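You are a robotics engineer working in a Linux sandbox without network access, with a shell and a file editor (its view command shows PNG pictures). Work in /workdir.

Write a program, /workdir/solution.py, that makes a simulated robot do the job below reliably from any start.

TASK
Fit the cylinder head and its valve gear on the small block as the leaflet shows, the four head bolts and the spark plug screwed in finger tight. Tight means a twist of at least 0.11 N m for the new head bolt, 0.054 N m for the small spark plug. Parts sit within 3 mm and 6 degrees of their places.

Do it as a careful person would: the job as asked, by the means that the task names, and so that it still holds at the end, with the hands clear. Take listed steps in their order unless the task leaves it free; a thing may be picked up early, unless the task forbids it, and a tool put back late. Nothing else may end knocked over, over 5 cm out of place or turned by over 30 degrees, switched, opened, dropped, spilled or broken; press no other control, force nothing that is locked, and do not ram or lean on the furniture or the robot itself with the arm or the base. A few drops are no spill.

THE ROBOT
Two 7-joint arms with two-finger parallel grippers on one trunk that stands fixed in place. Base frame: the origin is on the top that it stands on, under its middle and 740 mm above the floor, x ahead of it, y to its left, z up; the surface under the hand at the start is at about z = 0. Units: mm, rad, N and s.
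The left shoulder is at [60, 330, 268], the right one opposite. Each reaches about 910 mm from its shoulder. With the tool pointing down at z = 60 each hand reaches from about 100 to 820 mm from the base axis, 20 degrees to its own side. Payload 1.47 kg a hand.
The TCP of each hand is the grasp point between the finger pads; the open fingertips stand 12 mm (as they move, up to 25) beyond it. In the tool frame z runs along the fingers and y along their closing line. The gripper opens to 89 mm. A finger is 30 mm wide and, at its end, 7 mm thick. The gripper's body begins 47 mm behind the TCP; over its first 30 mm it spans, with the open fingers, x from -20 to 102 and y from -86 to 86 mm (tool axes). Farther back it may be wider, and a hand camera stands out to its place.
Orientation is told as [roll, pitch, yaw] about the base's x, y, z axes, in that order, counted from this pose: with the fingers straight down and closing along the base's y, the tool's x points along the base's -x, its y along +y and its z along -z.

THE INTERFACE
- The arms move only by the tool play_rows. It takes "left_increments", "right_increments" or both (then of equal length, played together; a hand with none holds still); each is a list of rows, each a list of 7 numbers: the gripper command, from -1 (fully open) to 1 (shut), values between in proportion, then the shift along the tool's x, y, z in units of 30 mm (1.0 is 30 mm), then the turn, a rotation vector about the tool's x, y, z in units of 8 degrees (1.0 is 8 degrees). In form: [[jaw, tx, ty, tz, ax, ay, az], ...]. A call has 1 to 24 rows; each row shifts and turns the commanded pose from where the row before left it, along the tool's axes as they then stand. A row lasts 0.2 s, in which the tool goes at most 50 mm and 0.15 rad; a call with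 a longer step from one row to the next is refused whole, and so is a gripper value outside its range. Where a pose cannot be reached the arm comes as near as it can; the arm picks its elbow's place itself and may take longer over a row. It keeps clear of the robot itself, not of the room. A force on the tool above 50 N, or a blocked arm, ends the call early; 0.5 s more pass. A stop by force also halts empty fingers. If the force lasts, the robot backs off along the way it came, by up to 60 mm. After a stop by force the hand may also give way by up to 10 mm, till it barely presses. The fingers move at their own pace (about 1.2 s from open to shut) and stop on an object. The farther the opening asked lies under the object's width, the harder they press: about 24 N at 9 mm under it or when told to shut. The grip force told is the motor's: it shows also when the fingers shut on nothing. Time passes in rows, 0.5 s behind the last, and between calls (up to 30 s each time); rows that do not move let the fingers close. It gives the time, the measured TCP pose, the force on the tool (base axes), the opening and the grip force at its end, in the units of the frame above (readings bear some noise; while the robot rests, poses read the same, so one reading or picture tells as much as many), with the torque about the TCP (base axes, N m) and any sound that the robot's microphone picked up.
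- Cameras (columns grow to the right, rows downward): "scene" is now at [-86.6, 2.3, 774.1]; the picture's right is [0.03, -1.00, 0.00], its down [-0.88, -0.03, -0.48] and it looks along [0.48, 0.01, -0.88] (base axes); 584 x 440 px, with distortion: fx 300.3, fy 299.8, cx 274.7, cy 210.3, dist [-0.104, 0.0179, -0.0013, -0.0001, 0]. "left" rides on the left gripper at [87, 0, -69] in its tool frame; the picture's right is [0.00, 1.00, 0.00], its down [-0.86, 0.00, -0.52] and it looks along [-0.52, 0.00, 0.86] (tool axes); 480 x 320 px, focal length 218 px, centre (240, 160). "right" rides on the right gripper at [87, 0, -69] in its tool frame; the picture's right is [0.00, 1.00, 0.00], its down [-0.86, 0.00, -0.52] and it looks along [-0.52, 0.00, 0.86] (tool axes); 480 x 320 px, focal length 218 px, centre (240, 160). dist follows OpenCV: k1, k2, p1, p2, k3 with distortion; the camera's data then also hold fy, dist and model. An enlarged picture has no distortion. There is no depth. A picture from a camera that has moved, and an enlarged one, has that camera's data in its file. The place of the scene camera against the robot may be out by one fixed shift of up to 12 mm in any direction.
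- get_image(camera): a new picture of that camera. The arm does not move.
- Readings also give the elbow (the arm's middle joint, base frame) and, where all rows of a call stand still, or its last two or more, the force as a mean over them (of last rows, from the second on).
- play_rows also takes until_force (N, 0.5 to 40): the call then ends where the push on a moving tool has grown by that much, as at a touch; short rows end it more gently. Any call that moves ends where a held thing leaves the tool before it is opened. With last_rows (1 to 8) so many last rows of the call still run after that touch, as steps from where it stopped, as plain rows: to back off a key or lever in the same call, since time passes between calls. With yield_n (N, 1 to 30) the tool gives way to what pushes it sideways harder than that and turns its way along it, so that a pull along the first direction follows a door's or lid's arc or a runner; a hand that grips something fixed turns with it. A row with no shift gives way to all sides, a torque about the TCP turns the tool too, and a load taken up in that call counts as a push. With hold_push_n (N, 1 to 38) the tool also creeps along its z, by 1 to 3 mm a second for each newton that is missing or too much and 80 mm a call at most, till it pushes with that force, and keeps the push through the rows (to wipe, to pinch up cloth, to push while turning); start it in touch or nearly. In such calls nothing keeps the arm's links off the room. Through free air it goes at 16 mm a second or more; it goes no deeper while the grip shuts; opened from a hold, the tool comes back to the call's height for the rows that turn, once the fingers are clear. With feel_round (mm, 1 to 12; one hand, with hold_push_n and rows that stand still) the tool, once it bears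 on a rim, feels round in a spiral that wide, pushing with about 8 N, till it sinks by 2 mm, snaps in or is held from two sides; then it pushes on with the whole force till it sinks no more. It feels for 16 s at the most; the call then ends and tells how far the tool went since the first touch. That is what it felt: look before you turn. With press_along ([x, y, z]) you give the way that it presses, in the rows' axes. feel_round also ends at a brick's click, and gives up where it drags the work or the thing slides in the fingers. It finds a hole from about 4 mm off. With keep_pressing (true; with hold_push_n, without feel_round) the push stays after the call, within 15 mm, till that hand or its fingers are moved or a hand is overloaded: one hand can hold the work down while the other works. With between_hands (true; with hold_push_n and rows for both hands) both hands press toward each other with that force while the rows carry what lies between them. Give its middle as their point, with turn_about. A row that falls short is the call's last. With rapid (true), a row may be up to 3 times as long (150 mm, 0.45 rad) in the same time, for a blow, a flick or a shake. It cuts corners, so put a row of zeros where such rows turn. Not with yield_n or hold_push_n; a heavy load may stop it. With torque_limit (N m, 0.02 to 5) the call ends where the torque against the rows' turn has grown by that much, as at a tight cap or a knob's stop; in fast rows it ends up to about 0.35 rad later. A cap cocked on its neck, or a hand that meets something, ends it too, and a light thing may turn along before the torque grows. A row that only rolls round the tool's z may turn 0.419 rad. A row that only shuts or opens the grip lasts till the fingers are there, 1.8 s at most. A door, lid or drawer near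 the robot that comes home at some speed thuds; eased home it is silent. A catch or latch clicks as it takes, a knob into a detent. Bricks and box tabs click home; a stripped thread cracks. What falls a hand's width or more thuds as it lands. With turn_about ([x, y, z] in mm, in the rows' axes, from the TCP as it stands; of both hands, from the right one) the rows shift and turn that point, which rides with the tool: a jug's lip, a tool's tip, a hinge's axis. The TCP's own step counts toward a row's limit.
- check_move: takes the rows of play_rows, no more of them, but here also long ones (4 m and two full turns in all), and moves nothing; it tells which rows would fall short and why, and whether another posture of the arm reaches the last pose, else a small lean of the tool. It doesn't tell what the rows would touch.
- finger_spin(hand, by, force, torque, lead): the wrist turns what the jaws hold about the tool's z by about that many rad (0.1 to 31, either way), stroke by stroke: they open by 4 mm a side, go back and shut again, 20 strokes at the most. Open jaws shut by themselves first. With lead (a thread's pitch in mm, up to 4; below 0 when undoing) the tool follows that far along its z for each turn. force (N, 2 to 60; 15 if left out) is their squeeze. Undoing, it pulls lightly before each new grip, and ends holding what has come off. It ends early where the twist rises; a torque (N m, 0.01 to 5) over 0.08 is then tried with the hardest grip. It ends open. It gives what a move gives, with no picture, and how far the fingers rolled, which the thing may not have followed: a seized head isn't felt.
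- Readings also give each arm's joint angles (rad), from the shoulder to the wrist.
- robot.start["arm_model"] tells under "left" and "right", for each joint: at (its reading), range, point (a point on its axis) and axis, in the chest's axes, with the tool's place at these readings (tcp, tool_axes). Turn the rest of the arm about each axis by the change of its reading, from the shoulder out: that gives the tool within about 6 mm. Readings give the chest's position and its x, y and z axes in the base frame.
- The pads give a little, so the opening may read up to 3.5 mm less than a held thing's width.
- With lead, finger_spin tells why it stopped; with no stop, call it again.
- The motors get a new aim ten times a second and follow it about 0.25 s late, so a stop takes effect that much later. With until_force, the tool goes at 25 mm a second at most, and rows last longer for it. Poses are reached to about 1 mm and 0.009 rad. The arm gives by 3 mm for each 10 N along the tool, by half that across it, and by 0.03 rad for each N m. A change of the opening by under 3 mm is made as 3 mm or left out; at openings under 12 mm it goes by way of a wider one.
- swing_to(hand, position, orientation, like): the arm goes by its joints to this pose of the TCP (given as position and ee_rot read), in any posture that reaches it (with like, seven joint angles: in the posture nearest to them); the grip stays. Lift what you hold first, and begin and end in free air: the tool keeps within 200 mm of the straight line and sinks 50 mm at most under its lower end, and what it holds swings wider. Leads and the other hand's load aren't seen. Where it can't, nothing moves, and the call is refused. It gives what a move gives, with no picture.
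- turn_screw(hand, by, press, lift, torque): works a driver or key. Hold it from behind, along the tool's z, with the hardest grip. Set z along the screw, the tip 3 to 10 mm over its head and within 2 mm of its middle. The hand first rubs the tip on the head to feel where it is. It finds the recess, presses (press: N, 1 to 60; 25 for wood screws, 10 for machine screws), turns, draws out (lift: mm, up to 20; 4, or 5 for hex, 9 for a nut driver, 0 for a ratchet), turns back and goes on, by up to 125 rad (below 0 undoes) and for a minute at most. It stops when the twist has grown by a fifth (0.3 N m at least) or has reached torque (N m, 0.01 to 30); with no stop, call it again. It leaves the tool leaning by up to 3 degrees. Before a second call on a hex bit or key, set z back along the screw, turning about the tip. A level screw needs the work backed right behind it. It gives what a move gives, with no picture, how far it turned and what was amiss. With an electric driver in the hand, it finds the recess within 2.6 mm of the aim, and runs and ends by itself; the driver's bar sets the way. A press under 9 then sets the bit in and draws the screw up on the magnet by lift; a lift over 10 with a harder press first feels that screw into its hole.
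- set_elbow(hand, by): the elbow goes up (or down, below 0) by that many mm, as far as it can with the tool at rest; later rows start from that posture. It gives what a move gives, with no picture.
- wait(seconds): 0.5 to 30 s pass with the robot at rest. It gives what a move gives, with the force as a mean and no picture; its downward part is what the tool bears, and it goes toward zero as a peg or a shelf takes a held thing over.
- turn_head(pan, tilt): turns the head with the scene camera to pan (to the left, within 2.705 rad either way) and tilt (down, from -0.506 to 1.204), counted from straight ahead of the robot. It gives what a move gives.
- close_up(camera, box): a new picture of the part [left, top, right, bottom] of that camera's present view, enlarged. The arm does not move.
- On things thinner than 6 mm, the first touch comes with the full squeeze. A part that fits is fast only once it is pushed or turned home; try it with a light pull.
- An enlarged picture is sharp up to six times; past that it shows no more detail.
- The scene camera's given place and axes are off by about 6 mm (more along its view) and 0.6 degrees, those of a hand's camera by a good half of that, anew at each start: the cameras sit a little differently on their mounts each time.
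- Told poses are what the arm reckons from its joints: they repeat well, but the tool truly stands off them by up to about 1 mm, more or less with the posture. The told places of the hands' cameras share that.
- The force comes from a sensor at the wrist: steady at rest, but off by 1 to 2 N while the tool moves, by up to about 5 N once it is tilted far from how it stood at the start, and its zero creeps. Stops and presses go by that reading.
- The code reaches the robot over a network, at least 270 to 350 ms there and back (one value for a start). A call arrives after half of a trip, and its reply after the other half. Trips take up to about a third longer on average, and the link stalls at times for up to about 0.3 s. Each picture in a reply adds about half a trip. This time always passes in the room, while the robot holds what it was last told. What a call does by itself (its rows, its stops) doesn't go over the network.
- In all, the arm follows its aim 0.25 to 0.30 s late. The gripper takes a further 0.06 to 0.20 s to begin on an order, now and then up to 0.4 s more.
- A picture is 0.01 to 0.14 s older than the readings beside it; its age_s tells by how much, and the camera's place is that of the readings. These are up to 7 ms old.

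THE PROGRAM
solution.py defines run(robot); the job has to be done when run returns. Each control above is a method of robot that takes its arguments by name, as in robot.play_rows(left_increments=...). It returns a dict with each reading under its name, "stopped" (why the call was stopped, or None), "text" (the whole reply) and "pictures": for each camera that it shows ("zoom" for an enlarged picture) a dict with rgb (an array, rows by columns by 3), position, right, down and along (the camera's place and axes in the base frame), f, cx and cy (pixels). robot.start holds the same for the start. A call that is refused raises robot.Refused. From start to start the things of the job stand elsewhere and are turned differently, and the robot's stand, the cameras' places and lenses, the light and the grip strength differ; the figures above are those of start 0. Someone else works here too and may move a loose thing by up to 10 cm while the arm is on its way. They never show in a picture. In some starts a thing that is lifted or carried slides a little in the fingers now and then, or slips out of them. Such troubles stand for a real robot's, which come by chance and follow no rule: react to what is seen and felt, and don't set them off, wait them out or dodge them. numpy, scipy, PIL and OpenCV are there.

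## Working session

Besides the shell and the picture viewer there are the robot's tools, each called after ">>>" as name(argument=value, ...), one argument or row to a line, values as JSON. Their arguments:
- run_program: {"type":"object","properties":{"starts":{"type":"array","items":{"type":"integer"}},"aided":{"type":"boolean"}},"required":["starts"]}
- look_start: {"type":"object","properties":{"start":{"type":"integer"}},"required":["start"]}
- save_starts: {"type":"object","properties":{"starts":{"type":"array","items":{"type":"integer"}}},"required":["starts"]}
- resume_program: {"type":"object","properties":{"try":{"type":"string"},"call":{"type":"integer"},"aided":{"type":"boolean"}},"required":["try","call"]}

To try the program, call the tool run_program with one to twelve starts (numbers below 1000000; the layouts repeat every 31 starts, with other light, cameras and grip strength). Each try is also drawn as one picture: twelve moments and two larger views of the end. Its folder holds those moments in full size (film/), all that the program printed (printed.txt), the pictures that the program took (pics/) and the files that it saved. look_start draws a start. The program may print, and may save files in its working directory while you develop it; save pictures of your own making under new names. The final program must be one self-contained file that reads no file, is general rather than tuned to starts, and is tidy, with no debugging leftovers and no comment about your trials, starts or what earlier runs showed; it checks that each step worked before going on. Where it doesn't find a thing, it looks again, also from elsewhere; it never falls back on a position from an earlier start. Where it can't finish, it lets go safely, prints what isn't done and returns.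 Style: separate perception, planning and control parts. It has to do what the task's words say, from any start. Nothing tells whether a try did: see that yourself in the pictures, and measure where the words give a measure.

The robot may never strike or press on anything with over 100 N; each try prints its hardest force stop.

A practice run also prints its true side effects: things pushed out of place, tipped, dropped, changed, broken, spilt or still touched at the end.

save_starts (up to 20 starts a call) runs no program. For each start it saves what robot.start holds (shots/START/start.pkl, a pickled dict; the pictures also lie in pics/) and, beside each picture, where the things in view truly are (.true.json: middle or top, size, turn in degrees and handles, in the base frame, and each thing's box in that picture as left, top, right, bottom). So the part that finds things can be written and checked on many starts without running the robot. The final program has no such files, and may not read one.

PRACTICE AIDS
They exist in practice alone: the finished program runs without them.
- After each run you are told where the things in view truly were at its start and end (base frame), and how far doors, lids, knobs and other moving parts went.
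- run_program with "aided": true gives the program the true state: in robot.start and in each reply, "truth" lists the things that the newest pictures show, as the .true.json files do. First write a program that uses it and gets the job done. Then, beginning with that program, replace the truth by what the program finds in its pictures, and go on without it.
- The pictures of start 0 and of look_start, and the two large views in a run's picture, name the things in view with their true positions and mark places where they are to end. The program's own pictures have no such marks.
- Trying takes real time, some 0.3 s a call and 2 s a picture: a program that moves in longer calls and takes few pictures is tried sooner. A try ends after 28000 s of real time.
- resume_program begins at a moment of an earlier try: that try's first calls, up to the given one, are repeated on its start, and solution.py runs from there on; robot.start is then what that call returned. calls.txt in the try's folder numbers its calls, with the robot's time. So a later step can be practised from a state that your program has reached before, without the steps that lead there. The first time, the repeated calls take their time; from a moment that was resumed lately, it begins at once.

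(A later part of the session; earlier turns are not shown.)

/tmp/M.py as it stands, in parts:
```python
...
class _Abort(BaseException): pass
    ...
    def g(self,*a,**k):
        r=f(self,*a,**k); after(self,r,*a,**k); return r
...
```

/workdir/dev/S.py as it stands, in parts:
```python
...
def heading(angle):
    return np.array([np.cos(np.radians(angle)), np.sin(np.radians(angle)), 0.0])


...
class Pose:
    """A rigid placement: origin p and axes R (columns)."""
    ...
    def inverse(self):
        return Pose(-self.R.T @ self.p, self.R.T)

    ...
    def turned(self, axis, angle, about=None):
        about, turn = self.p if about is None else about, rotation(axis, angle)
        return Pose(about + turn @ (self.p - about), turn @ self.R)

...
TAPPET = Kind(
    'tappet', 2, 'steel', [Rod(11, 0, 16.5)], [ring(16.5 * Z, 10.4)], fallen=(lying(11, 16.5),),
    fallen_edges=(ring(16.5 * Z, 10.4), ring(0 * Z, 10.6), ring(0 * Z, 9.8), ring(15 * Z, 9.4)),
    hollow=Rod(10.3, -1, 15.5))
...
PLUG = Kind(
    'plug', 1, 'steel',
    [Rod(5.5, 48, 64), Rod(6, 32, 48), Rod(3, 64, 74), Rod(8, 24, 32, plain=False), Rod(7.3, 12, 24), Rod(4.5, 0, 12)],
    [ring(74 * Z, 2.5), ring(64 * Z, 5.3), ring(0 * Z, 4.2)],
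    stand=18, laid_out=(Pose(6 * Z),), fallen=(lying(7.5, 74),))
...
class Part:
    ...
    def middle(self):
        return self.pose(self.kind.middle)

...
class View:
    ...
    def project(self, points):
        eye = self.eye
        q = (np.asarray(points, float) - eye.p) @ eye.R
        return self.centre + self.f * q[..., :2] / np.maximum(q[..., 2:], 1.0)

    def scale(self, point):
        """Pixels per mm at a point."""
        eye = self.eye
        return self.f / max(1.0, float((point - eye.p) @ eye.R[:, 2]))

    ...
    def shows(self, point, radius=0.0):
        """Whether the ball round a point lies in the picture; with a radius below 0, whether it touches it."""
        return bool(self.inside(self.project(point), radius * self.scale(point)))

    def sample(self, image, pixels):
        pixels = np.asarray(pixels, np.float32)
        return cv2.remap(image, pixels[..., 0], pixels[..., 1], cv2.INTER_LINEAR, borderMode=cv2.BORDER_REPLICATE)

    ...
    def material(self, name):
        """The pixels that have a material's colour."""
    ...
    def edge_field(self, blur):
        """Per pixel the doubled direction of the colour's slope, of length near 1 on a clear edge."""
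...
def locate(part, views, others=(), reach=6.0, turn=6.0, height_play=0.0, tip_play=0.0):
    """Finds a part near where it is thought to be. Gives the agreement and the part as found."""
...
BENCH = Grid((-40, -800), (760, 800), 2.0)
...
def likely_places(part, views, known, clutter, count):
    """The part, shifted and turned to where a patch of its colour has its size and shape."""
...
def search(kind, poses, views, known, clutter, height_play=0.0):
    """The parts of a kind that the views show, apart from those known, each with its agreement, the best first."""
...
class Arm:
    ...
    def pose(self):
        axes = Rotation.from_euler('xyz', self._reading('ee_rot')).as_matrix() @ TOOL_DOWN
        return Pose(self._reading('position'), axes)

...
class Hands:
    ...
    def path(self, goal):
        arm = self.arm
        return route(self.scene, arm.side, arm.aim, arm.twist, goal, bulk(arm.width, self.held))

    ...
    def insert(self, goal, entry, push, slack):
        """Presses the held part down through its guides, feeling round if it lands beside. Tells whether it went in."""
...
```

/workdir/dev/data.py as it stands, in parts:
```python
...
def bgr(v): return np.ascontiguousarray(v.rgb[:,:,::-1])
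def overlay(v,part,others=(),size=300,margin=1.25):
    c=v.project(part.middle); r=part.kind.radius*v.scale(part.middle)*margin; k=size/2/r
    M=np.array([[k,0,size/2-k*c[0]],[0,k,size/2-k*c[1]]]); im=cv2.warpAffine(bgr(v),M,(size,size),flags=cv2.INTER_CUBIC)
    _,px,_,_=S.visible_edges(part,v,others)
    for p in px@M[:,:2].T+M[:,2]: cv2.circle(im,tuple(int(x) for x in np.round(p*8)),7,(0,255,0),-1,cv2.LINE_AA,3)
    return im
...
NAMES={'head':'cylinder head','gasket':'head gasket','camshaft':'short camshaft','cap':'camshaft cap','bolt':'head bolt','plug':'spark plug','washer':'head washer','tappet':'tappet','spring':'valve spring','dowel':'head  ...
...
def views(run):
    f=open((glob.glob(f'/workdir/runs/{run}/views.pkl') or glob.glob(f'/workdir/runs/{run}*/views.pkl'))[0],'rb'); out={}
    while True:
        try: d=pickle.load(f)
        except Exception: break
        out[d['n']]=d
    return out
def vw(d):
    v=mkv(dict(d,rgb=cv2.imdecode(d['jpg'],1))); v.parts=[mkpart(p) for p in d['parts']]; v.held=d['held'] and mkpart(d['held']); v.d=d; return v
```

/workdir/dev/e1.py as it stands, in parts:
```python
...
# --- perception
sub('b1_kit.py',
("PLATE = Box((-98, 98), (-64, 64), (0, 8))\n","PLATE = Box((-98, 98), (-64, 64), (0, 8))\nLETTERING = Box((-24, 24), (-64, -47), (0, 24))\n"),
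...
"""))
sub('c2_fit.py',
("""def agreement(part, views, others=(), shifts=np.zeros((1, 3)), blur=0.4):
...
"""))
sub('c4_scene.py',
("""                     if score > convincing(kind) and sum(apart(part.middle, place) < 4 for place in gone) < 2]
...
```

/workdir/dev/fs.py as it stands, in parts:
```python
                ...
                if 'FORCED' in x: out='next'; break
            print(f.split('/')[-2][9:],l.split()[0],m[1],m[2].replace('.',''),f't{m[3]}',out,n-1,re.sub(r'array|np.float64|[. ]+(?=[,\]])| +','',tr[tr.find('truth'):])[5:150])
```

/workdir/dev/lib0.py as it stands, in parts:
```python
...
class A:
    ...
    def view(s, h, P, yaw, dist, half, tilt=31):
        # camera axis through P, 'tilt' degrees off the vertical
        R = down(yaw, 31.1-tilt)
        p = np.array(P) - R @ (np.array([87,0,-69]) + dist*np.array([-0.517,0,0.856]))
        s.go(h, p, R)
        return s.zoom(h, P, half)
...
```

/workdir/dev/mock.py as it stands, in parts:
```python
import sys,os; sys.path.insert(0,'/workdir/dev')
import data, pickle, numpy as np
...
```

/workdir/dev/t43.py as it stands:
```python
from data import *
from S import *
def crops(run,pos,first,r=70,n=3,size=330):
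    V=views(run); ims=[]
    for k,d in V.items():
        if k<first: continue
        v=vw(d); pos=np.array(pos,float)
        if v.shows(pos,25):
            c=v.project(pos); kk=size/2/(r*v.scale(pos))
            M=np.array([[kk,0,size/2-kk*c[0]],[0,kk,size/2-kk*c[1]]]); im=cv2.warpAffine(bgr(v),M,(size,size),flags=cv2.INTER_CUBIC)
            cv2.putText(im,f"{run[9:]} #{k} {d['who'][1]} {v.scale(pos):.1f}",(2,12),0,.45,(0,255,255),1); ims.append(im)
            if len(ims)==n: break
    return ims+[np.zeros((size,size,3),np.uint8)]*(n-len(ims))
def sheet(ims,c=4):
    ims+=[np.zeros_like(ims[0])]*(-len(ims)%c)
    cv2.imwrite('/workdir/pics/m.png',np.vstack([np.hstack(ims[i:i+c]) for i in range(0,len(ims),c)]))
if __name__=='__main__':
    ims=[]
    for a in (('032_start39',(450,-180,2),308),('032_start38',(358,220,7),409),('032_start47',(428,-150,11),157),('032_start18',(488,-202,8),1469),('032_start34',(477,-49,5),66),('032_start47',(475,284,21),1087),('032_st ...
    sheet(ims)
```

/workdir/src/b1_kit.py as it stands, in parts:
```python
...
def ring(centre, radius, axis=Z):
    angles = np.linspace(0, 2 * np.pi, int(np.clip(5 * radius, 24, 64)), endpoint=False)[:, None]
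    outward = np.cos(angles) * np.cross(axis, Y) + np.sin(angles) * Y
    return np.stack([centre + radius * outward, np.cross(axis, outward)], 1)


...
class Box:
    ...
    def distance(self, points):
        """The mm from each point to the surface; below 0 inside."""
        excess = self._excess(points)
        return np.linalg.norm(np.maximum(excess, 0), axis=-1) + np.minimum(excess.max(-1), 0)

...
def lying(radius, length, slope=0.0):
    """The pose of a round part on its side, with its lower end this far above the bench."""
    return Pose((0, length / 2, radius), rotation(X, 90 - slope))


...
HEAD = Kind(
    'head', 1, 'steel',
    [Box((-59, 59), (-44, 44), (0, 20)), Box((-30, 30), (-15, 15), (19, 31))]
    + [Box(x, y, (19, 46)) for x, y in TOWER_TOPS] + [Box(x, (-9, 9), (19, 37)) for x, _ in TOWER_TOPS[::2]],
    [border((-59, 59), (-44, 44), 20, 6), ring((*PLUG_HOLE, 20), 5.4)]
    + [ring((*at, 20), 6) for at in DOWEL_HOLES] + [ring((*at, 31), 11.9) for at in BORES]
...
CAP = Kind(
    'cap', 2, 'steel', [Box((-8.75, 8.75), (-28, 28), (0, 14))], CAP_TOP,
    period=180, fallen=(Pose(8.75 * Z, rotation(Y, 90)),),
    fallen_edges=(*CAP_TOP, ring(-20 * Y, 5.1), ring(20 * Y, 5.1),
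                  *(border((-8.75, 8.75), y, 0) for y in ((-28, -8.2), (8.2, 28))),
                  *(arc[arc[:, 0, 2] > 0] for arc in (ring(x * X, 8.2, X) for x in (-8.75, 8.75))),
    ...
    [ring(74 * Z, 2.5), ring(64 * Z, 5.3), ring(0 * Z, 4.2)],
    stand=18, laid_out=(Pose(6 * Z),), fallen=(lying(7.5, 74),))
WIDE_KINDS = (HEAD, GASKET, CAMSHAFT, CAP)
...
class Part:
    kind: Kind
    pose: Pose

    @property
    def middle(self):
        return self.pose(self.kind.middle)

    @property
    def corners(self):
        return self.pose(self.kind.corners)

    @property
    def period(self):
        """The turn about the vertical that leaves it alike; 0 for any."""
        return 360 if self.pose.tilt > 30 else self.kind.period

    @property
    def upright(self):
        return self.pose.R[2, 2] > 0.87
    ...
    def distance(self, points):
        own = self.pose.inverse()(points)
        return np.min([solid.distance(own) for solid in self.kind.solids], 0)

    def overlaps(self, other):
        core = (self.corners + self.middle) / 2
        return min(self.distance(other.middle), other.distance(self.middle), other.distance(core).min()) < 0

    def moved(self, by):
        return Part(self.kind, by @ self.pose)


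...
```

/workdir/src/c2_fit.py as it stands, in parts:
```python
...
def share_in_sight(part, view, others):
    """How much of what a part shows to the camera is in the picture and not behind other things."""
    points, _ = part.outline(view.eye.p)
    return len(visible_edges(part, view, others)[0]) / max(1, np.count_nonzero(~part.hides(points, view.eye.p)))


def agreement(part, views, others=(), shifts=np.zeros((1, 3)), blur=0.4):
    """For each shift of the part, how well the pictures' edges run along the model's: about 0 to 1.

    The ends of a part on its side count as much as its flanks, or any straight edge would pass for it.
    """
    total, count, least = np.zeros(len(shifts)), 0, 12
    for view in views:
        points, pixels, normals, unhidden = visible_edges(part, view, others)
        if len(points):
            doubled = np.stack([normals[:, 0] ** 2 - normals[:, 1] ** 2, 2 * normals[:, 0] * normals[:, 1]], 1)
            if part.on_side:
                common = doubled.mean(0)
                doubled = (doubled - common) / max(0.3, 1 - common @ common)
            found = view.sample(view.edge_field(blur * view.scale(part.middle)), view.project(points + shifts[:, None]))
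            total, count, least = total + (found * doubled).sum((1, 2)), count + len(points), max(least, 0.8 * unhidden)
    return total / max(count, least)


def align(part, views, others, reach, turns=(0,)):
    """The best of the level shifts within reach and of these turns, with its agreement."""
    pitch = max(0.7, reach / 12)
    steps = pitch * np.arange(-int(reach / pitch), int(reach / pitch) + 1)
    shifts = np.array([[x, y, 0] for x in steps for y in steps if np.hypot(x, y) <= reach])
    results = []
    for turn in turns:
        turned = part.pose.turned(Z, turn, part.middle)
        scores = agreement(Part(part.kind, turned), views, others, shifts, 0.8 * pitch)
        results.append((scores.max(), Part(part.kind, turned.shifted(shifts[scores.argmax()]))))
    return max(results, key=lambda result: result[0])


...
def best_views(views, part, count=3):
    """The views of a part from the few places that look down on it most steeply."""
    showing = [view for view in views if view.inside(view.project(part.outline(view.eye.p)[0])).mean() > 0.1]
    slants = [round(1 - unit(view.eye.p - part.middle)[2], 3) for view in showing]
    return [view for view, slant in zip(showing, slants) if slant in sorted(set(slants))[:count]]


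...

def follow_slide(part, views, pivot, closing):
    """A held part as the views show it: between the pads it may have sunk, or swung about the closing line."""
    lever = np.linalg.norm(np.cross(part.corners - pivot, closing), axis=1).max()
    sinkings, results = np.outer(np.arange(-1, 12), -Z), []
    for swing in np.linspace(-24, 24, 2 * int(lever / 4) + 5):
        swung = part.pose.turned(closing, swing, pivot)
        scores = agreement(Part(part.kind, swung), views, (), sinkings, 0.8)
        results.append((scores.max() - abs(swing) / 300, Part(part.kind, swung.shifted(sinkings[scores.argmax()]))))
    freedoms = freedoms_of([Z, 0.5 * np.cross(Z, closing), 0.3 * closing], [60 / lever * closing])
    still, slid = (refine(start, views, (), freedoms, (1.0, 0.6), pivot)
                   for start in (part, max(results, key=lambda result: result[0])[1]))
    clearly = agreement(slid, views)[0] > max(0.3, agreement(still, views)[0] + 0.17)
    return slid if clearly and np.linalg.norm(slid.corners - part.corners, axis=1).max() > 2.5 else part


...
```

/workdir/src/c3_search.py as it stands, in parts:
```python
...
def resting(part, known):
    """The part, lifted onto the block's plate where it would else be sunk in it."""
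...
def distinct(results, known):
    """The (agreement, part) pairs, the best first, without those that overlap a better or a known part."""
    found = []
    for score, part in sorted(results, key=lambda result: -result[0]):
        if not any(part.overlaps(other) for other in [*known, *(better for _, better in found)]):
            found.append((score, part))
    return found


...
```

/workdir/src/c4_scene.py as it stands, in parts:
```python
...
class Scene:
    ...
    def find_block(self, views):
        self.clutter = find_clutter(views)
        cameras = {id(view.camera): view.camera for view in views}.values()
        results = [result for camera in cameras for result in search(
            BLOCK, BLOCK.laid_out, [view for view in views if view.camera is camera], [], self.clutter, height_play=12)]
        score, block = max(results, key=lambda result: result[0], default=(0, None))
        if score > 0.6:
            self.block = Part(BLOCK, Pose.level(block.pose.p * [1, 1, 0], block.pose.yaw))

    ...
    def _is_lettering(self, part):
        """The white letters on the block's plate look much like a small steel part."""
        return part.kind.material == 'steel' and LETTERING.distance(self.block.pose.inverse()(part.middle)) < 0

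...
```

View /workdir/pics/m.png

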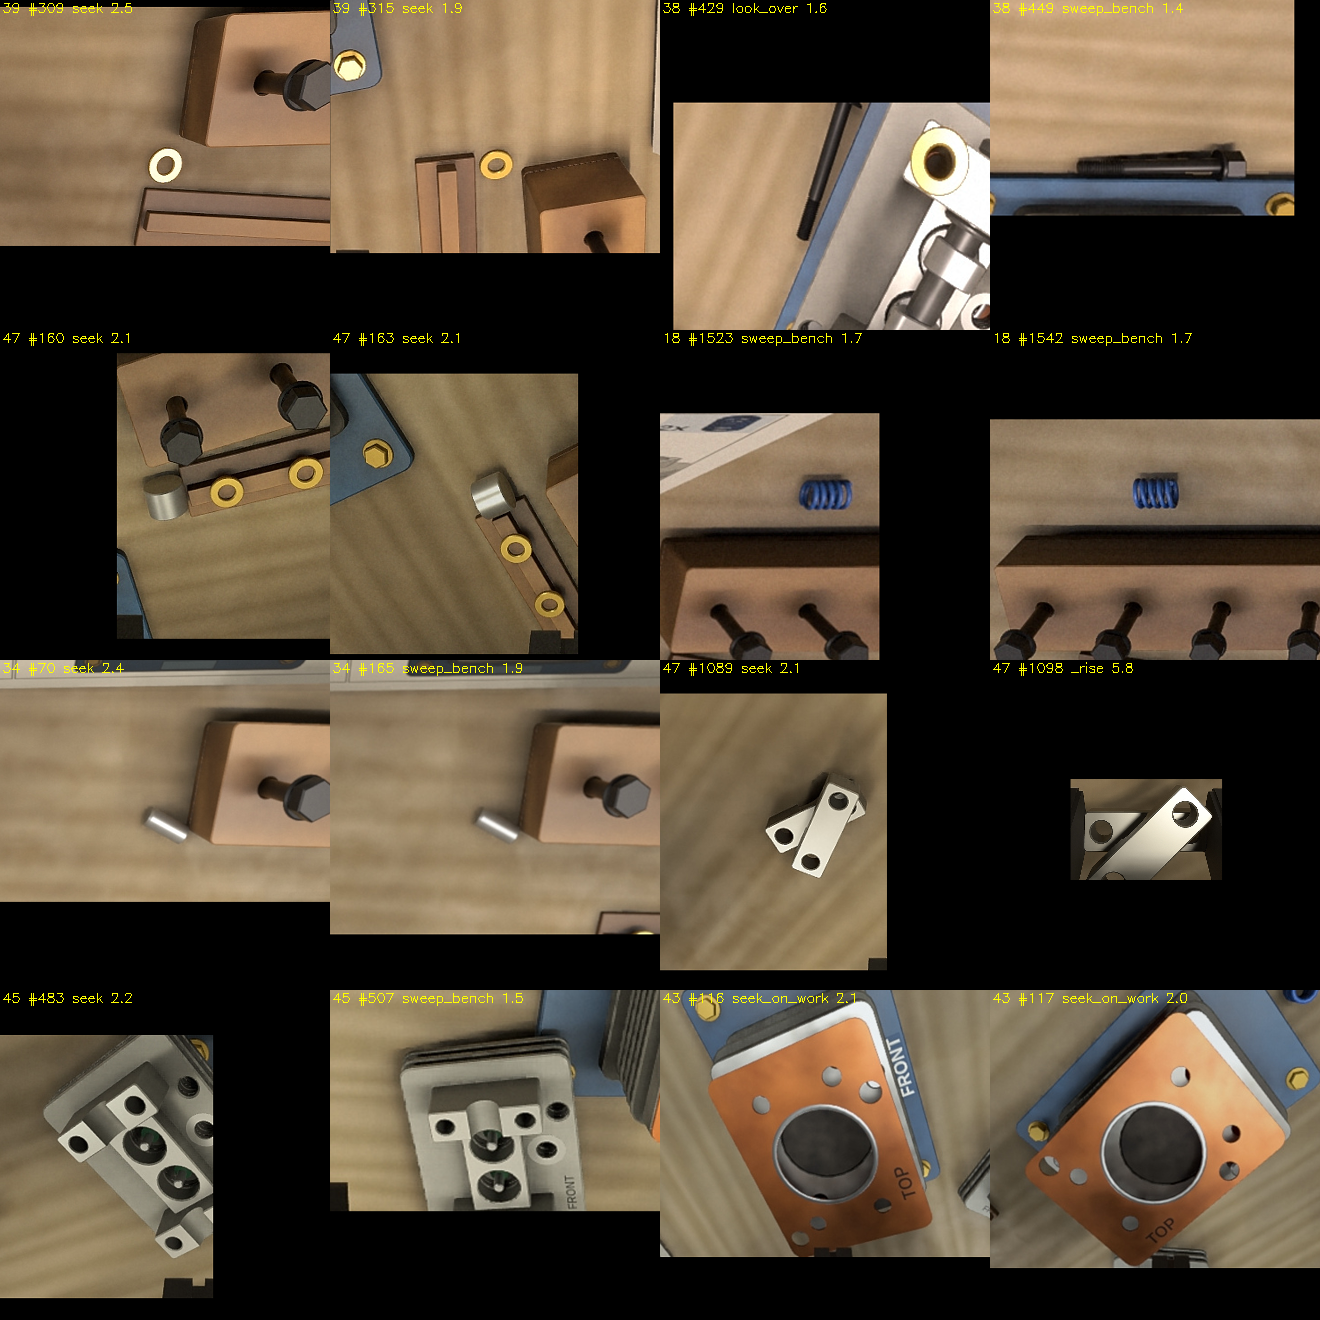

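```bash
cd /workdir; cat > dev/t44.py <<'E'
import re,sys,glob,numpy as np,collections
N=collections.Counter()
for f in sorted(glob.glob('/workdir/runs/0[23]*_start*/log.txt')):
    run=f.split('/')[-2]
    if run[:3] in('031','027','028','029'): continue
    way='';g=None;ev=[];npick=0;forced=False;last=0
    for l in open(f):
        if ' way ' in l: way=l.split(' way ')[1].split()
        if 'FORCED' in l: forced=True
        m=re.search(r'(gripped|lifted|entry) #(\d+) (\w+) .* w([\d.]+) .*true\[(.*?)\] t(\d+)',l)
        if 'gripped' in l: npick+=1; g=None; last=0; N[way[0],way[3]]+=1
        if 'slipped' in l:
            if not forced: ev.append(f'{npick}:OUT {way[0]} {way[3]} {way[2]}')
            forced=False
        if m:
            d=np.array(m[5].split(),float)
            if m[1]=='gripped': g=d; gt=int(m[6])
            elif g is not None and abs(d[2]-g[2])>2.0+last and way[2]=='lean0': ev.append(f'{npick}:{m[1][0]} {m[3]} {way[3]} dz{d[2]-g[2]:.1f} t{m[6]}'); last=abs(d[2]-g[2])
    if ev: print(run,npick,'; '.join(ev))
print(sorted(N.items()))
E
python3 dev/t44.py | cut -c1-420
```

```text
022_start3 11 7:e spring hold0 dz2.3 t0
022_start4 13 6:e spring hold0 dz2.2 t1; 10:e spring hold0 dz2.3 t2
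022_start6 16 9:e camshaft hold0 dz-6.2 t3
022_start9 12 7:e spring hold0 dz2.3 t1; 9:e spring hold0 dz2.3 t1; 10:e spring hold0 dz3.0 t0; 11:e spring hold0 dz-2.1 t0; 12:e spring hold0 dz4.3 t1
024_start0 21 16:OUT bolt hold0 lean0; 20:e bolt hold0 dz-3.1 t0
024_start8 22 10:e cap hold0 dz-2.3 t0; 16:OUT bolt hold0 lean0; 19:OUT bolt hold0 lean0
026_start15 22 4:e head hold0 dz-6.2 t0; 9:OUT camshaft hold0 lean0
026_start16 22 15:OUT washer hold1 lean0; 21:OUT plug hold0 lean-12
026_start19 24 9:OUT camshaft hold1 lean45; 10:OUT camshaft hold1 lean-45
026_start8 20 9:e camshaft hold0 dz-6.8 t4; 17:e bolt hold0 dz-2.3 t0
030_start19 19 7:OUT tappet hold0 lean0; 18:OUT washer hold1 lean0
030_start20 21 10:e camshaft hold0 dz-2.3 t3
030_start37 21 11:OUT cap hold1 lean-12; 15:OUT washer hold1 lean0; 20:e bolt hold0 dz-3.6 t0
030_start42 25 6:OUT spring hold0 lean-24; 7:OUT spring hold0 lean0; 17:OUT washer hold1 lean0
030_start44 23 12:OUT cap hold1 lean-24; 18:OUT bolt hold0 lean0
032_start39 34 25:OUT washer hold1 lean0; 26:OUT bolt hold0 lean0; 30:OUT bolt hold0 lean0
032_start45 4 2:e dowel hold0 dz-3.0 t0
032_start46 31 4:e gasket hold0 dz-2.2 t4
032_start47 19 5:OUT head hold0 lean0; 6:e head hold0 dz-3.6 t0
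[(('bolt', 'hold0'), 138), (('bolt', 'yaw-1'), 1), (('bolt', 'yaw-163'), 1), (('bolt', 'yaw120'), 1), (('bolt', 'yaw140'), 1), (('bolt', 'yaw154'), 1), (('bolt', 'yaw155'), 1), (('bolt', 'yaw158'), 1), (('bolt', 'yaw16'), 1), (('bolt', 'yaw169'), 1), (('bolt', 'yaw170'), 1), (('bolt', 'yaw176'), 1), (('bolt', 'yaw180'), 1), (('camshaft', 'hold0'), 38), (('camshaft', 'hold1'), 30), (('camshaft', 'hold2'), 1), (('camsh
```

```bash
cd /workdir; ls runs/032_start46 runs/032_start46/film | head -30; cat > dev/t45.py <<'E'
from t43 import *
V=views('032_start46'); P=set()
for k,d in V.items():
    if k>344:
        for t in d['truth']:
            if 'plug' in t['name']: P.add((tuple(t['centre']),t['tilt']))
print(P)
ims=[cv2.resize(bgr(vw(V[k])),(330,220)) for k in range(345,353)]
sheet(ims)
E
python3 dev/t45.py; awk '$1>=448 && $1<=2020' runs/032_start47/log.txt | grep -v "entry\|lifted\|lowered\|check_move\|WORK" | sed 's/array//g;s/np.float64//g' | cut -c1-170 | head -40;  awk '$1>=2587' runs/032_start18/log.txt | grep -v "entry\|lifted\|lowered\|check_move\|WORK" | sed 's/array//g;s/np.float64//g' | cut -c1-170 | head -24
```

```text
runs/032_start46:
calls.txt
film
film.png
log.txt
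pics
printed.txt
solution.py
views.pkl

runs/032_start46/film:
00_0s.png
01_45s.png
02_112s.png
03_222s.png
04_358s.png
05_628s.png
06_956s.png
07_1179s.png
08_1452s.png
09_1788s.png
10_2318s.png
11_2808s.png
set()
 448   646  917 FORCED tappet at [ 482. -135.  224.] tilt7
 448   646  917 SETBACK the tappet slipped out of the fingers
 461   654  946 SEEK tappet [ 482. -135.  224.] True [([ 427., -150.,   11.])]
 461   654  946    truth #164 [((428, -150, 11), 90), ((335, -5, 110), 0)] believed [(([ 427., -150.,   11.]), (0.0))]
 480   707 1107 SEEK tappet [ 427. -150.   11.] True [([ 428., -150.,   11.])]
 480   707 1107    truth #173 [((428, -150, 11), 90), ((335, -5, 110), 0)] believed [(([ 428., -150.,   11.]), (0.0))]
 480   707 1107 SETBACK the tappet is not where it was
 496   746 1265 SEEK tappet [ 428. -150.   11.] False []
 496   746 1265    truth #182 [((428, -150, 11), 90), ((335, -5, 110), 0)] believed []
 496   746 1265 SETBACK the tappet is not where it was
 632   872 1473 SURVEY missing [('tappet', 1)]
 715   982 1678 SURVEY missing [('tappet', 1)]
 860  1130 1931 SURVEY missing [('tappet', 1)]
 943  1237 2247 SURVEY missing []
 947  1247 2335   examined #464 tappet [ 427.8 -149.8   11. ] true[ 0.2 -0.2 -0. ] t90
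 949  1247 2449 way tappet left lean24 hold0 tw-131 open34 g[ 0. 22. 15.] crowd526 SPOT[180.  60.   0.]
 952  1285 2454   confirmed #465 [ 427.8 -149.8   11. ] true[ 0.2 -0.2 -0. ] t90
 953  1289 2456    play_rows l ['until_force'] at[ 435. -150.   39.] STOP=stopped in row 9 (left hand): the force on the tool changed by as much as was asked; the command
 954  1292 2459 SETBACK the fingers met something
 962  1347 2551   examined #466 tappet [ 426.6 -149.8   11. ] true[ 1.4 -0.2 -0. ] t90
 964  1347 2630 way tappet right lean24 hold0 tw154 open34 g[ 0. 22. 15.] crowd526 SPOT[160.  60.   0.]
 967  1384 2634   confirmed #467 [ 426.6 -149.8   11. ] true[ 1.4 -0.2 -0. ] t90
 971  1393 2638    play_rows r ['until_force'] at[ 434. -150.   38.] STOP=stopped in row 8 (right hand): the force on the tool changed by as much as was asked; the comman
 972  1395 2640 SETBACK the fingers met something
 992  1467 2847 SEEK tappet [ 427. -150.   11.] False []
 992  1467 2847    truth #476 [((428, -150, 11), 90), ((335, -5, 110), 0)] believed []
 992  1467 2847 SETBACK the tappet is not where it was
1128  1664 3093 SURVEY missing [('tappet', 1)]
1211  1863 3352 SURVEY missing [('tappet', 1)]
1356  2106 3596 SURVEY missing [('tappet', 1)]
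1439  2275 3807 SURVEY missing []
1443  2316 3874   examined #758 tappet [ 427.8 -150.1   11. ] true[ 0.2  0.1 -0. ] t90
1445  2316 3972 way tappet left lean24 hold0 tw-127 open29 g[-0. 22. 15.] crowd484 SPOT[180.  60.   0.]
1448  2353 3976   confirmed #759 [ 427.8 -150.1   11. ] true[ 0.2  0.1 -0. ] t90
1450  2360 3979    play_rows l ['until_force'] at[ 434. -151.   39.] STOP=stopped in row 10 (left hand): the force on the tool changed by as much as was asked; the comman
1451  2362 3980 SETBACK the fingers met something
1459  2415 4079   examined #760 tappet [ 426.5 -149.8   11. ] true[ 1.5 -0.2 -0. ] t90
1461  2415 4119 way tappet right lean24 hold0 tw154 open34 g[ 0. 22. 15.] crowd525 SPOT[160.  60.   0.]
1464  2452 4122   confirmed #761 [ 426.5 -149.8   11. ] true[ 1.5 -0.2 -0. ] t90
1468  2460 4125    play_rows r ['until_force'] at[ 434. -150.   38.] STOP=stopped in row 8 (right hand): the force on the tool changed by as much as was asked; the comman
2587  4320 5888 FORCED spring at [ 458. -216.  125.] tilt0
2587  4320 5888 SETBACK the spring slipped out of the fingers
2600  4331 5899 SEEK spring [ 458. -216.  125.] True [([ 490., -202.,    9.])]
2600  4331 5899    truth #1476 [((285, 43, 104), 1), ((488, -202, 8), 90)] believed [(([ 490., -202.,    9.]), (0.0))]
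2604  4369 5939   examined #1477 spring [ 489.1 -201.5    8.5] true[-1.1 -0.5 -0.5] t90
2606  4369 5977 way spring right lean-12 hold0 tw74 open24 g[ 0. 20. 18.] crowd431 SPOT[160.01  31.     8.48]
2609  4404 5980   confirmed #1478 [ 489.1 -201.5    8.5] true[-1.1 -0.5 -0.5] t90
2613  4410 5983    play_rows r ['until_force'] at[ 490. -208.   59.] STOP=stopped in row 3 (right hand): the force on the tool changed by as much as was asked; the comman
2614  4412 5984 SETBACK the fingers met something
2621  4452 6015   examined #1479 spring [ 488.2 -202.4    8.5] true[-0.2  0.4 -0.5] t90
2624  4464 6019 SETBACK no way to take the spring
2759  4601 6132 SURVEY missing []
2762  4632 6140 SETBACK no way to take the spring
2836  4711 6210 SURVEY missing [('spring', 1)]
2981  4899 6372 SURVEY missing [('spring', 1)]
3064  5040 6480 SURVEY missing []
3071  5094 6527   examined #1758 spring [ 488.3 -202.7    8.5] true[-0.3  0.7 -0.5] t90
3074  5108 6532 SETBACK no way to take the spring
3162  5202 6600 CRASH self.hands, self.supply(step.kind), [], None
                                               ~~~~~~~~~~~^^^^^^^^^^^
  File "solution.py", line 2033, in supply
    self.eyes.survey()
    ~~~~~~~~~~~~~~~~^^
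  File "solution.py", line 2203, in g
```

View /workdir/pics/m.png

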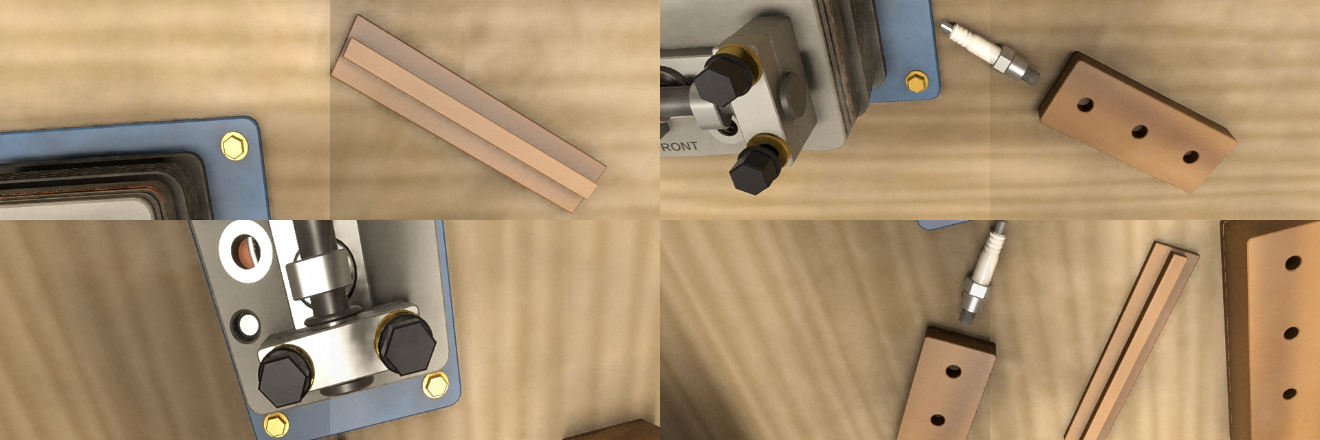

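```bash
cd /workdir; cat > dev/t46.py <<'E'
from t43 import *
ims=[]
for run,rng in (('032_start46',range(345,353)),('032_start39',range(1245,1253))):
    V=views(run); vs=[vw(V[k]) for k in rng]; known=vs[-1].parts; cl=np.zeros(BENCH.shape,bool)
    for mat in ('steel','not bare'):
        PLUG.material=mat; vs[0].material('any')
        print([(g.middle.round(),round(g.pose.yaw)) for g in likely_places(Part(PLUG,PLUG.fallen[0]),vs,known,cl,5)])
        R=search(PLUG,PLUG.fallen,vs,known,cl)
        print(run,mat,[(round(s,2),p.middle.round()) for s,p in R])
    p=R[0][1]
    for v in vs:
        if v.shows(p.middle,5):
            ims.append(overlay(v,p,known,size=330)); im=bgr(v).copy(); im[v.material('steel')]=(255,0,0); ims.append(cv2.resize(im,(330,330)))
V=views('032_start47')
for k in (165,174,464):
    v=vw(V[k]); t=[p for p in v.parts if p.kind is TAPPET and p.on_side][0]; s,q=locate(t,[v],[p for p in v.parts if p is not t],8); print(k,V[k]['who'],s,q.middle,locate(t,[v],[],8,30)[0]); ims.append(overlay(v,q,size=330))
sheet(ims)
E
python3 dev/t46.py
```

```text
[(array([ 304., -152.,    8.]), 150), (array([384.,  -4.,   8.]), 0), (array([382., -28.,   8.]), 0), (array([384., -48.,   8.]), 0), (array([388., -70.,   8.]), -170)]
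032_start46 steel [(0.4, array([ 303., -153.,    8.]))]
[(array([ 304., -152.,    8.]), 150), (array([  90., -204.,    8.]), -20), (array([386.,  -4.,   8.]), 0), (array([ 360., -310.,    8.]), 60), (array([200.,  50.,   8.]), -20)]
032_start46 not bare [(0.4, array([ 303., -153.,    8.])), (0.21, array([395.,  -4.,  16.])), (0.15, array([ 359., -315.,    8.])), (0.08, array([  93., -208.,    8.])), (0.04, array([194.,  45.,   8.])), (0.04, array([209.,  48.,   8.]))]
[(array([534.,  62.,   8.]), 0), (array([276.,   0.,   8.]), -170), (array([276., -20.,   8.]), 180), (array([324.,  48.,   8.]), 90), (array([344.,  48.,   8.]), -90)]
032_start39 steel [(0.56, array([276.,   8.,  16.])), (np.float64(0.0), array([542.,  59.,   8.]))]
[(array([534.,  62.,   8.]), 0), (array([276.,   0.,   8.]), -170), (array([276., -32.,   8.]), -10), (array([326.,  48.,   8.]), 90), (array([478.,  38.,   8.]), 170)]
032_start39 not bare [(0.56, array([276.,   8.,  16.])), (0.05, array([480.,  36.,   8.])), (np.float64(0.0), array([542.,  59.,   8.]))]
165 ['look_at', 'examine', 'prepare'] 0.4370104923279576 [ 427.6  -145.77   11.02] 0.4370104923279576
174 ['look_at', 'examine', 'prepare'] 0.4936940369422958 [ 427.31 -145.36   11.02] 0.4936940369422958
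464 ['look_at', 'examine', 'prepare'] 0.5037364187494084 [ 427.69 -149.84   11.02] 0.5037364187494084
```

View /workdir/pics/m.png

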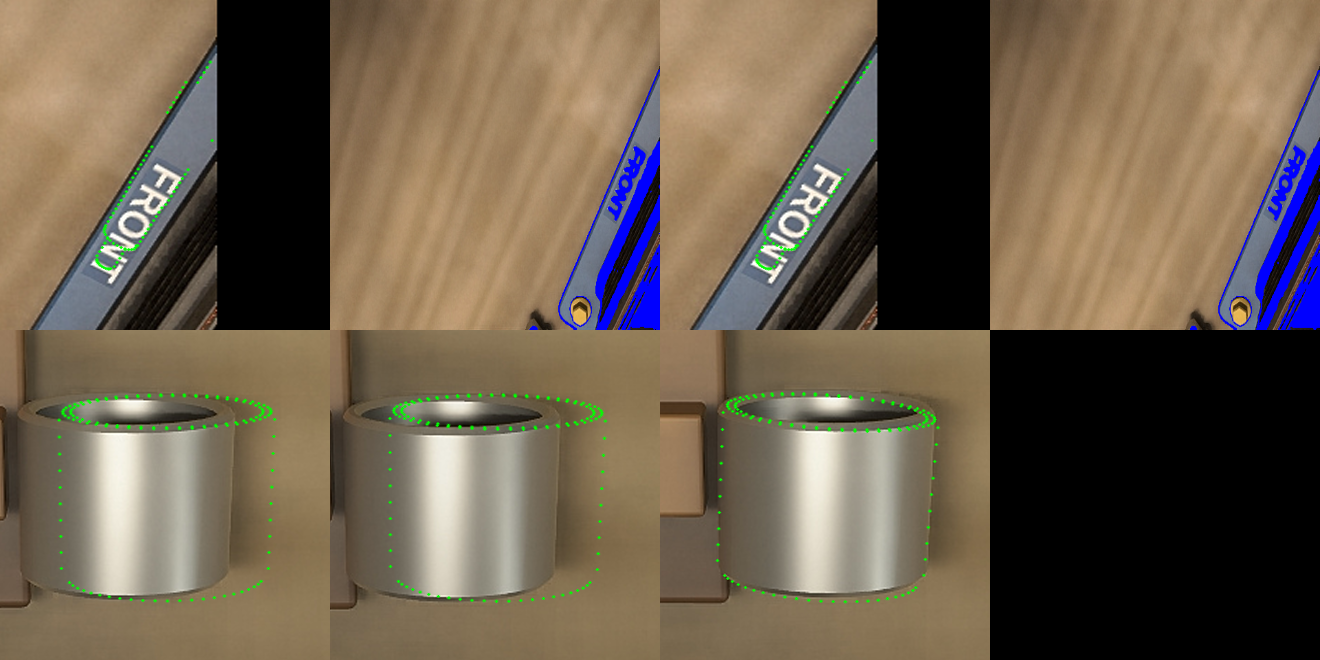

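```bash
cd /workdir; cat > dev/t47.py <<'E'
from t43 import *
ims=[]
V=views('032_start39')
for k in (1392,1394,1395):
    v=vw(V[k]); t=[p for p in v.parts if p.kind is PLUG][0]; s,q=locate(t,[v],[],4); print(k,s,q.middle); ims.append(overlay(v,q,size=640,margin=1.1))
cv2.imwrite('/workdir/pics/m.png',np.hstack(ims[::2]))
E
python3 dev/t47.py
```

```text
1392 0.5153524825040874 [ 290.11 -147.32    7.5 ]
1394 0.5224275800827142 [ 290.76 -148.05    7.5 ]
1395 0.33549524457038354 [ 291.34 -148.5     7.5 ]
```

View /workdir/pics/m.png

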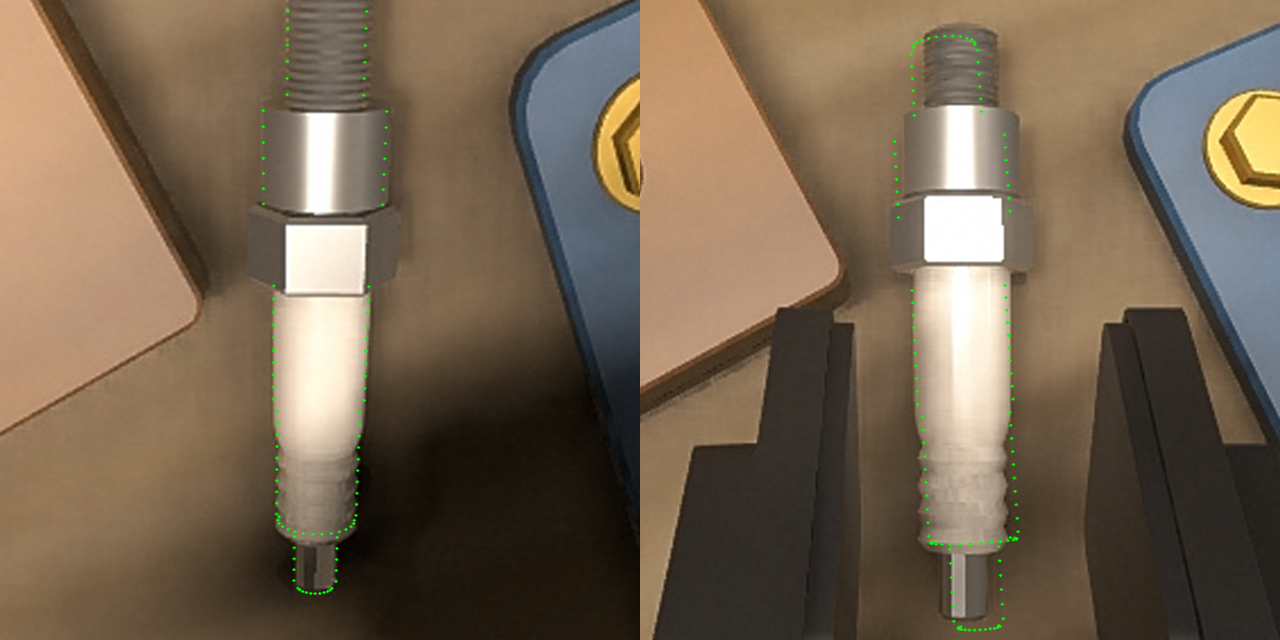

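```bash
cd /workdir; python3 - <<'E'
import sys; sys.path.insert(0,'/workdir/dev'); from ed import *
sub('b1_kit.py',
("    stand=18, laid_out=(Pose(6 * Z),), fallen=(lying(7.5, 74),))",
"""    stand=18, laid_out=(Pose(6 * Z),), fallen=(lying(7.5, 74),),
    fallen_edges=tuple(ring(z * Z, r) for z, r in ((0, 4.2), (12, 7.2), (23.5, 7.7), (32, 7.7), (65, 4.5), (74, 2.5))))"""),
("""    def overlaps(self, other):
        core = (self.corners + self.middle) / 2
        return min(self.distance(other.middle), other.distance(self.middle), other.distance(core).min()) < 0
""","""    def overlaps(self, other):
        return min(self.distance(other.middle), other.distance(self.core).min()) < 0
"""),
("""    @property
    def period(self):
        \"\"\"The turn about the vertical""","""    @property
    def core(self):
        \"\"\"Its middle, and the points halfway from there to its corners.\"\"\"
        return (np.vstack([self.middle, self.corners]) + self.middle) / 2

    @property
    def period(self):
        \"\"\"The turn about the vertical"""))
sub('c2_fit.py',
("""        if len(points):
            doubled = np.stack([normals[:, 0] ** 2 - normals[:, 1] ** 2, 2 * normals[:, 0] * normals[:, 1]], 1)
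""","""        if len(points):
            doubled = np.stack([normals[:, 0] ** 2 - normals[:, 1] ** 2, 2 * normals[:, 0] * normals[:, 1]], 1)
            thin = 1 + len(points) * len(shifts) // 600_000
"""),
("""            found = view.sample(view.edge_field(blur * view.scale(part.middle)), view.project(points + shifts[:, None]))
            total, count, least = total + (found * doubled).sum((1, 2)), count + len(points), max(least, 0.8 * unhidden)
""","""            field = view.edge_field(blur * view.scale(part.middle))
            found = view.sample(field, view.project(points[::thin] + shifts[:, None]))
            total += thin * (found * doubled[::thin]).sum((1, 2))
            count, least = count + len(points), max(least, 0.8 * unhidden)
"""),
("def follow_slide(",'''def locate_askew(part, views, others):
    """Like `locate`, for a wide part that may have come to rest with one side raised on something."""
    guesses = [part]
    for angle in range(0, 360, 45):
        tipped = Part(part.kind, part.pose.turned(heading(angle), 9, part.middle))
        guesses.append(tipped.moved(Pose((part.corners[:, 2].min() - tipped.corners[:, 2].min()) * Z)))
    aligned = sorted((align(guess, views, others, 18, (-5, 0, 5)) for guess in guesses), key=by_score)
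    return max((locate(guess, views, others, 3, 3, height_play=10, tip_play=5) for _, guess in aligned[-3:]), key=by_score)


def follow_slide('''),
("def align(part,",'''def by_score(result):
    return result[0]


def align(part,'''),
("    return max(results, key=lambda result: result[0])\n","    return max(results, key=by_score)\n"),
("max(results, key=lambda result: result[0])[1]))","max(results, key=by_score)[1]))"))
sub('c3_search.py',
("sorted(results, key=lambda result: -result[0])","sorted(results, key=by_score, reverse=True)"))
sub('c4_scene.py',
("key=lambda result: result[0], default","key=by_score, default"),
("LETTERING.distance(self.block.pose.inverse()(part.middle)) < 0","LETTERING.distance(self.block.pose.inverse()(part.core)).min() < 0"))
E
cat > dev/t48.py <<'E'
from t43 import *
ims=[]
for run,rng in (('032_start46',range(345,353)),('032_start39',range(1245,1253))):
    V=views(run); vs=[vw(V[k]) for k in rng]; known=vs[-1].parts; cl=np.zeros(BENCH.shape,bool)
    R=search(PLUG,PLUG.fallen,vs,known,cl)
    print(run,[(round(s,2),p.middle.round()) for s,p in R])
for k in (1392,1394,1395):
    v=vw(V[k]); t=[p for p in v.parts if p.kind is PLUG][0]; s,q=locate(t,[v],[],4); print(k,s,q.middle); ims.append(overlay(v,q,size=330,margin=1.1))
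for run,rng,K in (('032_start45',range(477,485),HEAD),('032_start47',range(1118,1126),CAP),('032_start47',range(1087,1095),CAP)):
    V=views(run); vs=[vw(V[k]) for k in rng]; print([v.d['who'][1] for v in vs]); known=vs[-1].parts
    print([(t['centre'],t['tilt']) for v in vs[::3] for t in v.d['truth'] if NAMES[K.name]==t['name']])
    for pose in K.laid_out+K.fallen:
      for g in likely_places(Part(K,pose),vs,known,cl,3):
        g=resting(g,known); near=best_views(vs,g)
        for flip in ((0,180) if K is HEAD else (0,)):
            p=Part(K,g.pose.turned(Z,flip,g.middle)); t0=time.time()
            s0,q0=locate(p,near,known,5+K.radius/10,8); s,q=locate_askew(q0,near,known); print(run,g.middle.round(),round(s0,2),round(s,2),q.middle.round(1),round(q.pose.tilt),round(time.time()-t0))
            if s>.5: ims.append(overlay(max(near,key=lambda v:share_in_sight(q,v,known)),q,size=330,margin=1.1))
sheet(ims)
E
python3 dev/t48.py
```

```text
032_start46 [(0.45, array([ 303., -154.,    8.])), (0.16, array([393.,  -4.,  16.]))]
032_start39 [(0.31, array([277.,   8.,  16.])), (0.17, array([542.,  61.,   8.]))]
1392 0.5105139181103863 [ 290.13 -147.29    7.5 ]
1394 0.45981170391079407 [ 290.1  -147.53    7.5 ]
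1395 0.40130991514776615 [ 290.05 -147.72    7.5 ]
['seek', 'seek', 'seek', 'seek', 'seek', 'seek', 'seek', 'seek']
[]
032_start45 [198.  44.  27.] 0.44 0.91 [196.7  47.   31.1] 12 3
032_start45 [198.  44.  27.] 0.4 0.8 [196.8  47.1  31.1] 12 3
032_start45 [28.  8. 23.] 0.08 0.11 [ 25.7 -11.1  39.5] 13 1
032_start45 [28.  8. 23.] 0.08 0.1 [18.2 13.8 15.9] 5 1
032_start45 [178. -78.  27.] 0.04 0.03 [181.  -73.4  35.8] 9 3
032_start45 [178. -78.  27.] 0.03 0.03 [176.1 -65.   37.1] 10 3
['seek', 'seek', 'seek', 'seek', 'seek', 'seek', 'seek', 'seek']
[([327.0, 108.0, 9.0], 90), ([381.0, 130.0, 10.0], 174), ([327.0, 108.0, 9.0], 90), ([381.0, 130.0, 10.0], 174), ([327.0, 108.0, 9.0], 90), ([381.0, 130.0, 10.0], 174)]
032_start47 [380. 132.   7.] 0.7 0.82 [381.  131.1   9.8] 6 1
032_start47 [326. 110.   7.] 0.37 0.42 [325.5 106.7  10.1] 4 1
032_start47 [544.  80.   7.] 0.32 0.3 [543.8  66.8   8.8] 8 0
032_start47 [326. 109.   9.] 0.7 0.65 [325.9 107.7   8.2] 82 1
032_start47 [328. 109.   9.] 0.4 0.4 [325.6 107.6   7.9] 80 1
032_start47 [379. 131.   9.] 0.36 0.5 [381.3 133.9   7.6] 82 1
['seek', 'seek', 'seek', 'seek', 'seek', 'seek', 'seek', 'seek']
[([479.0, 288.0, 7.0], 0), ([475.0, 284.0, 21.0], 0), ([479.0, 288.0, 7.0], 0), ([475.0, 284.0, 21.0], 0), ([479.0, 288.0, 7.0], 0), ([475.0, 284.0, 21.0], 0)]
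032_start47 [466. 306.   7.] 0.1 0.95 [475.1 284.8  21.2] 4 1
032_start47 [360.  88.   7.] 0.26 0.27 [354.9  86.9   6.7] 7 0
032_start47 [494. 262.   7.] 0.11 0.27 [494.7 271.6  15.2] 27 1
032_start47 [469. 308.   9.] 0.1 0.36 [480.8 287.8   6.4] 88 1
032_start47 [465. 298.   9.] 0.17 0.27 [480.2 287.3   8. ] 81 1
032_start47 [484. 267.   9.] 0.1 0.14 [489.6 276.9  12.4] 80 1
```

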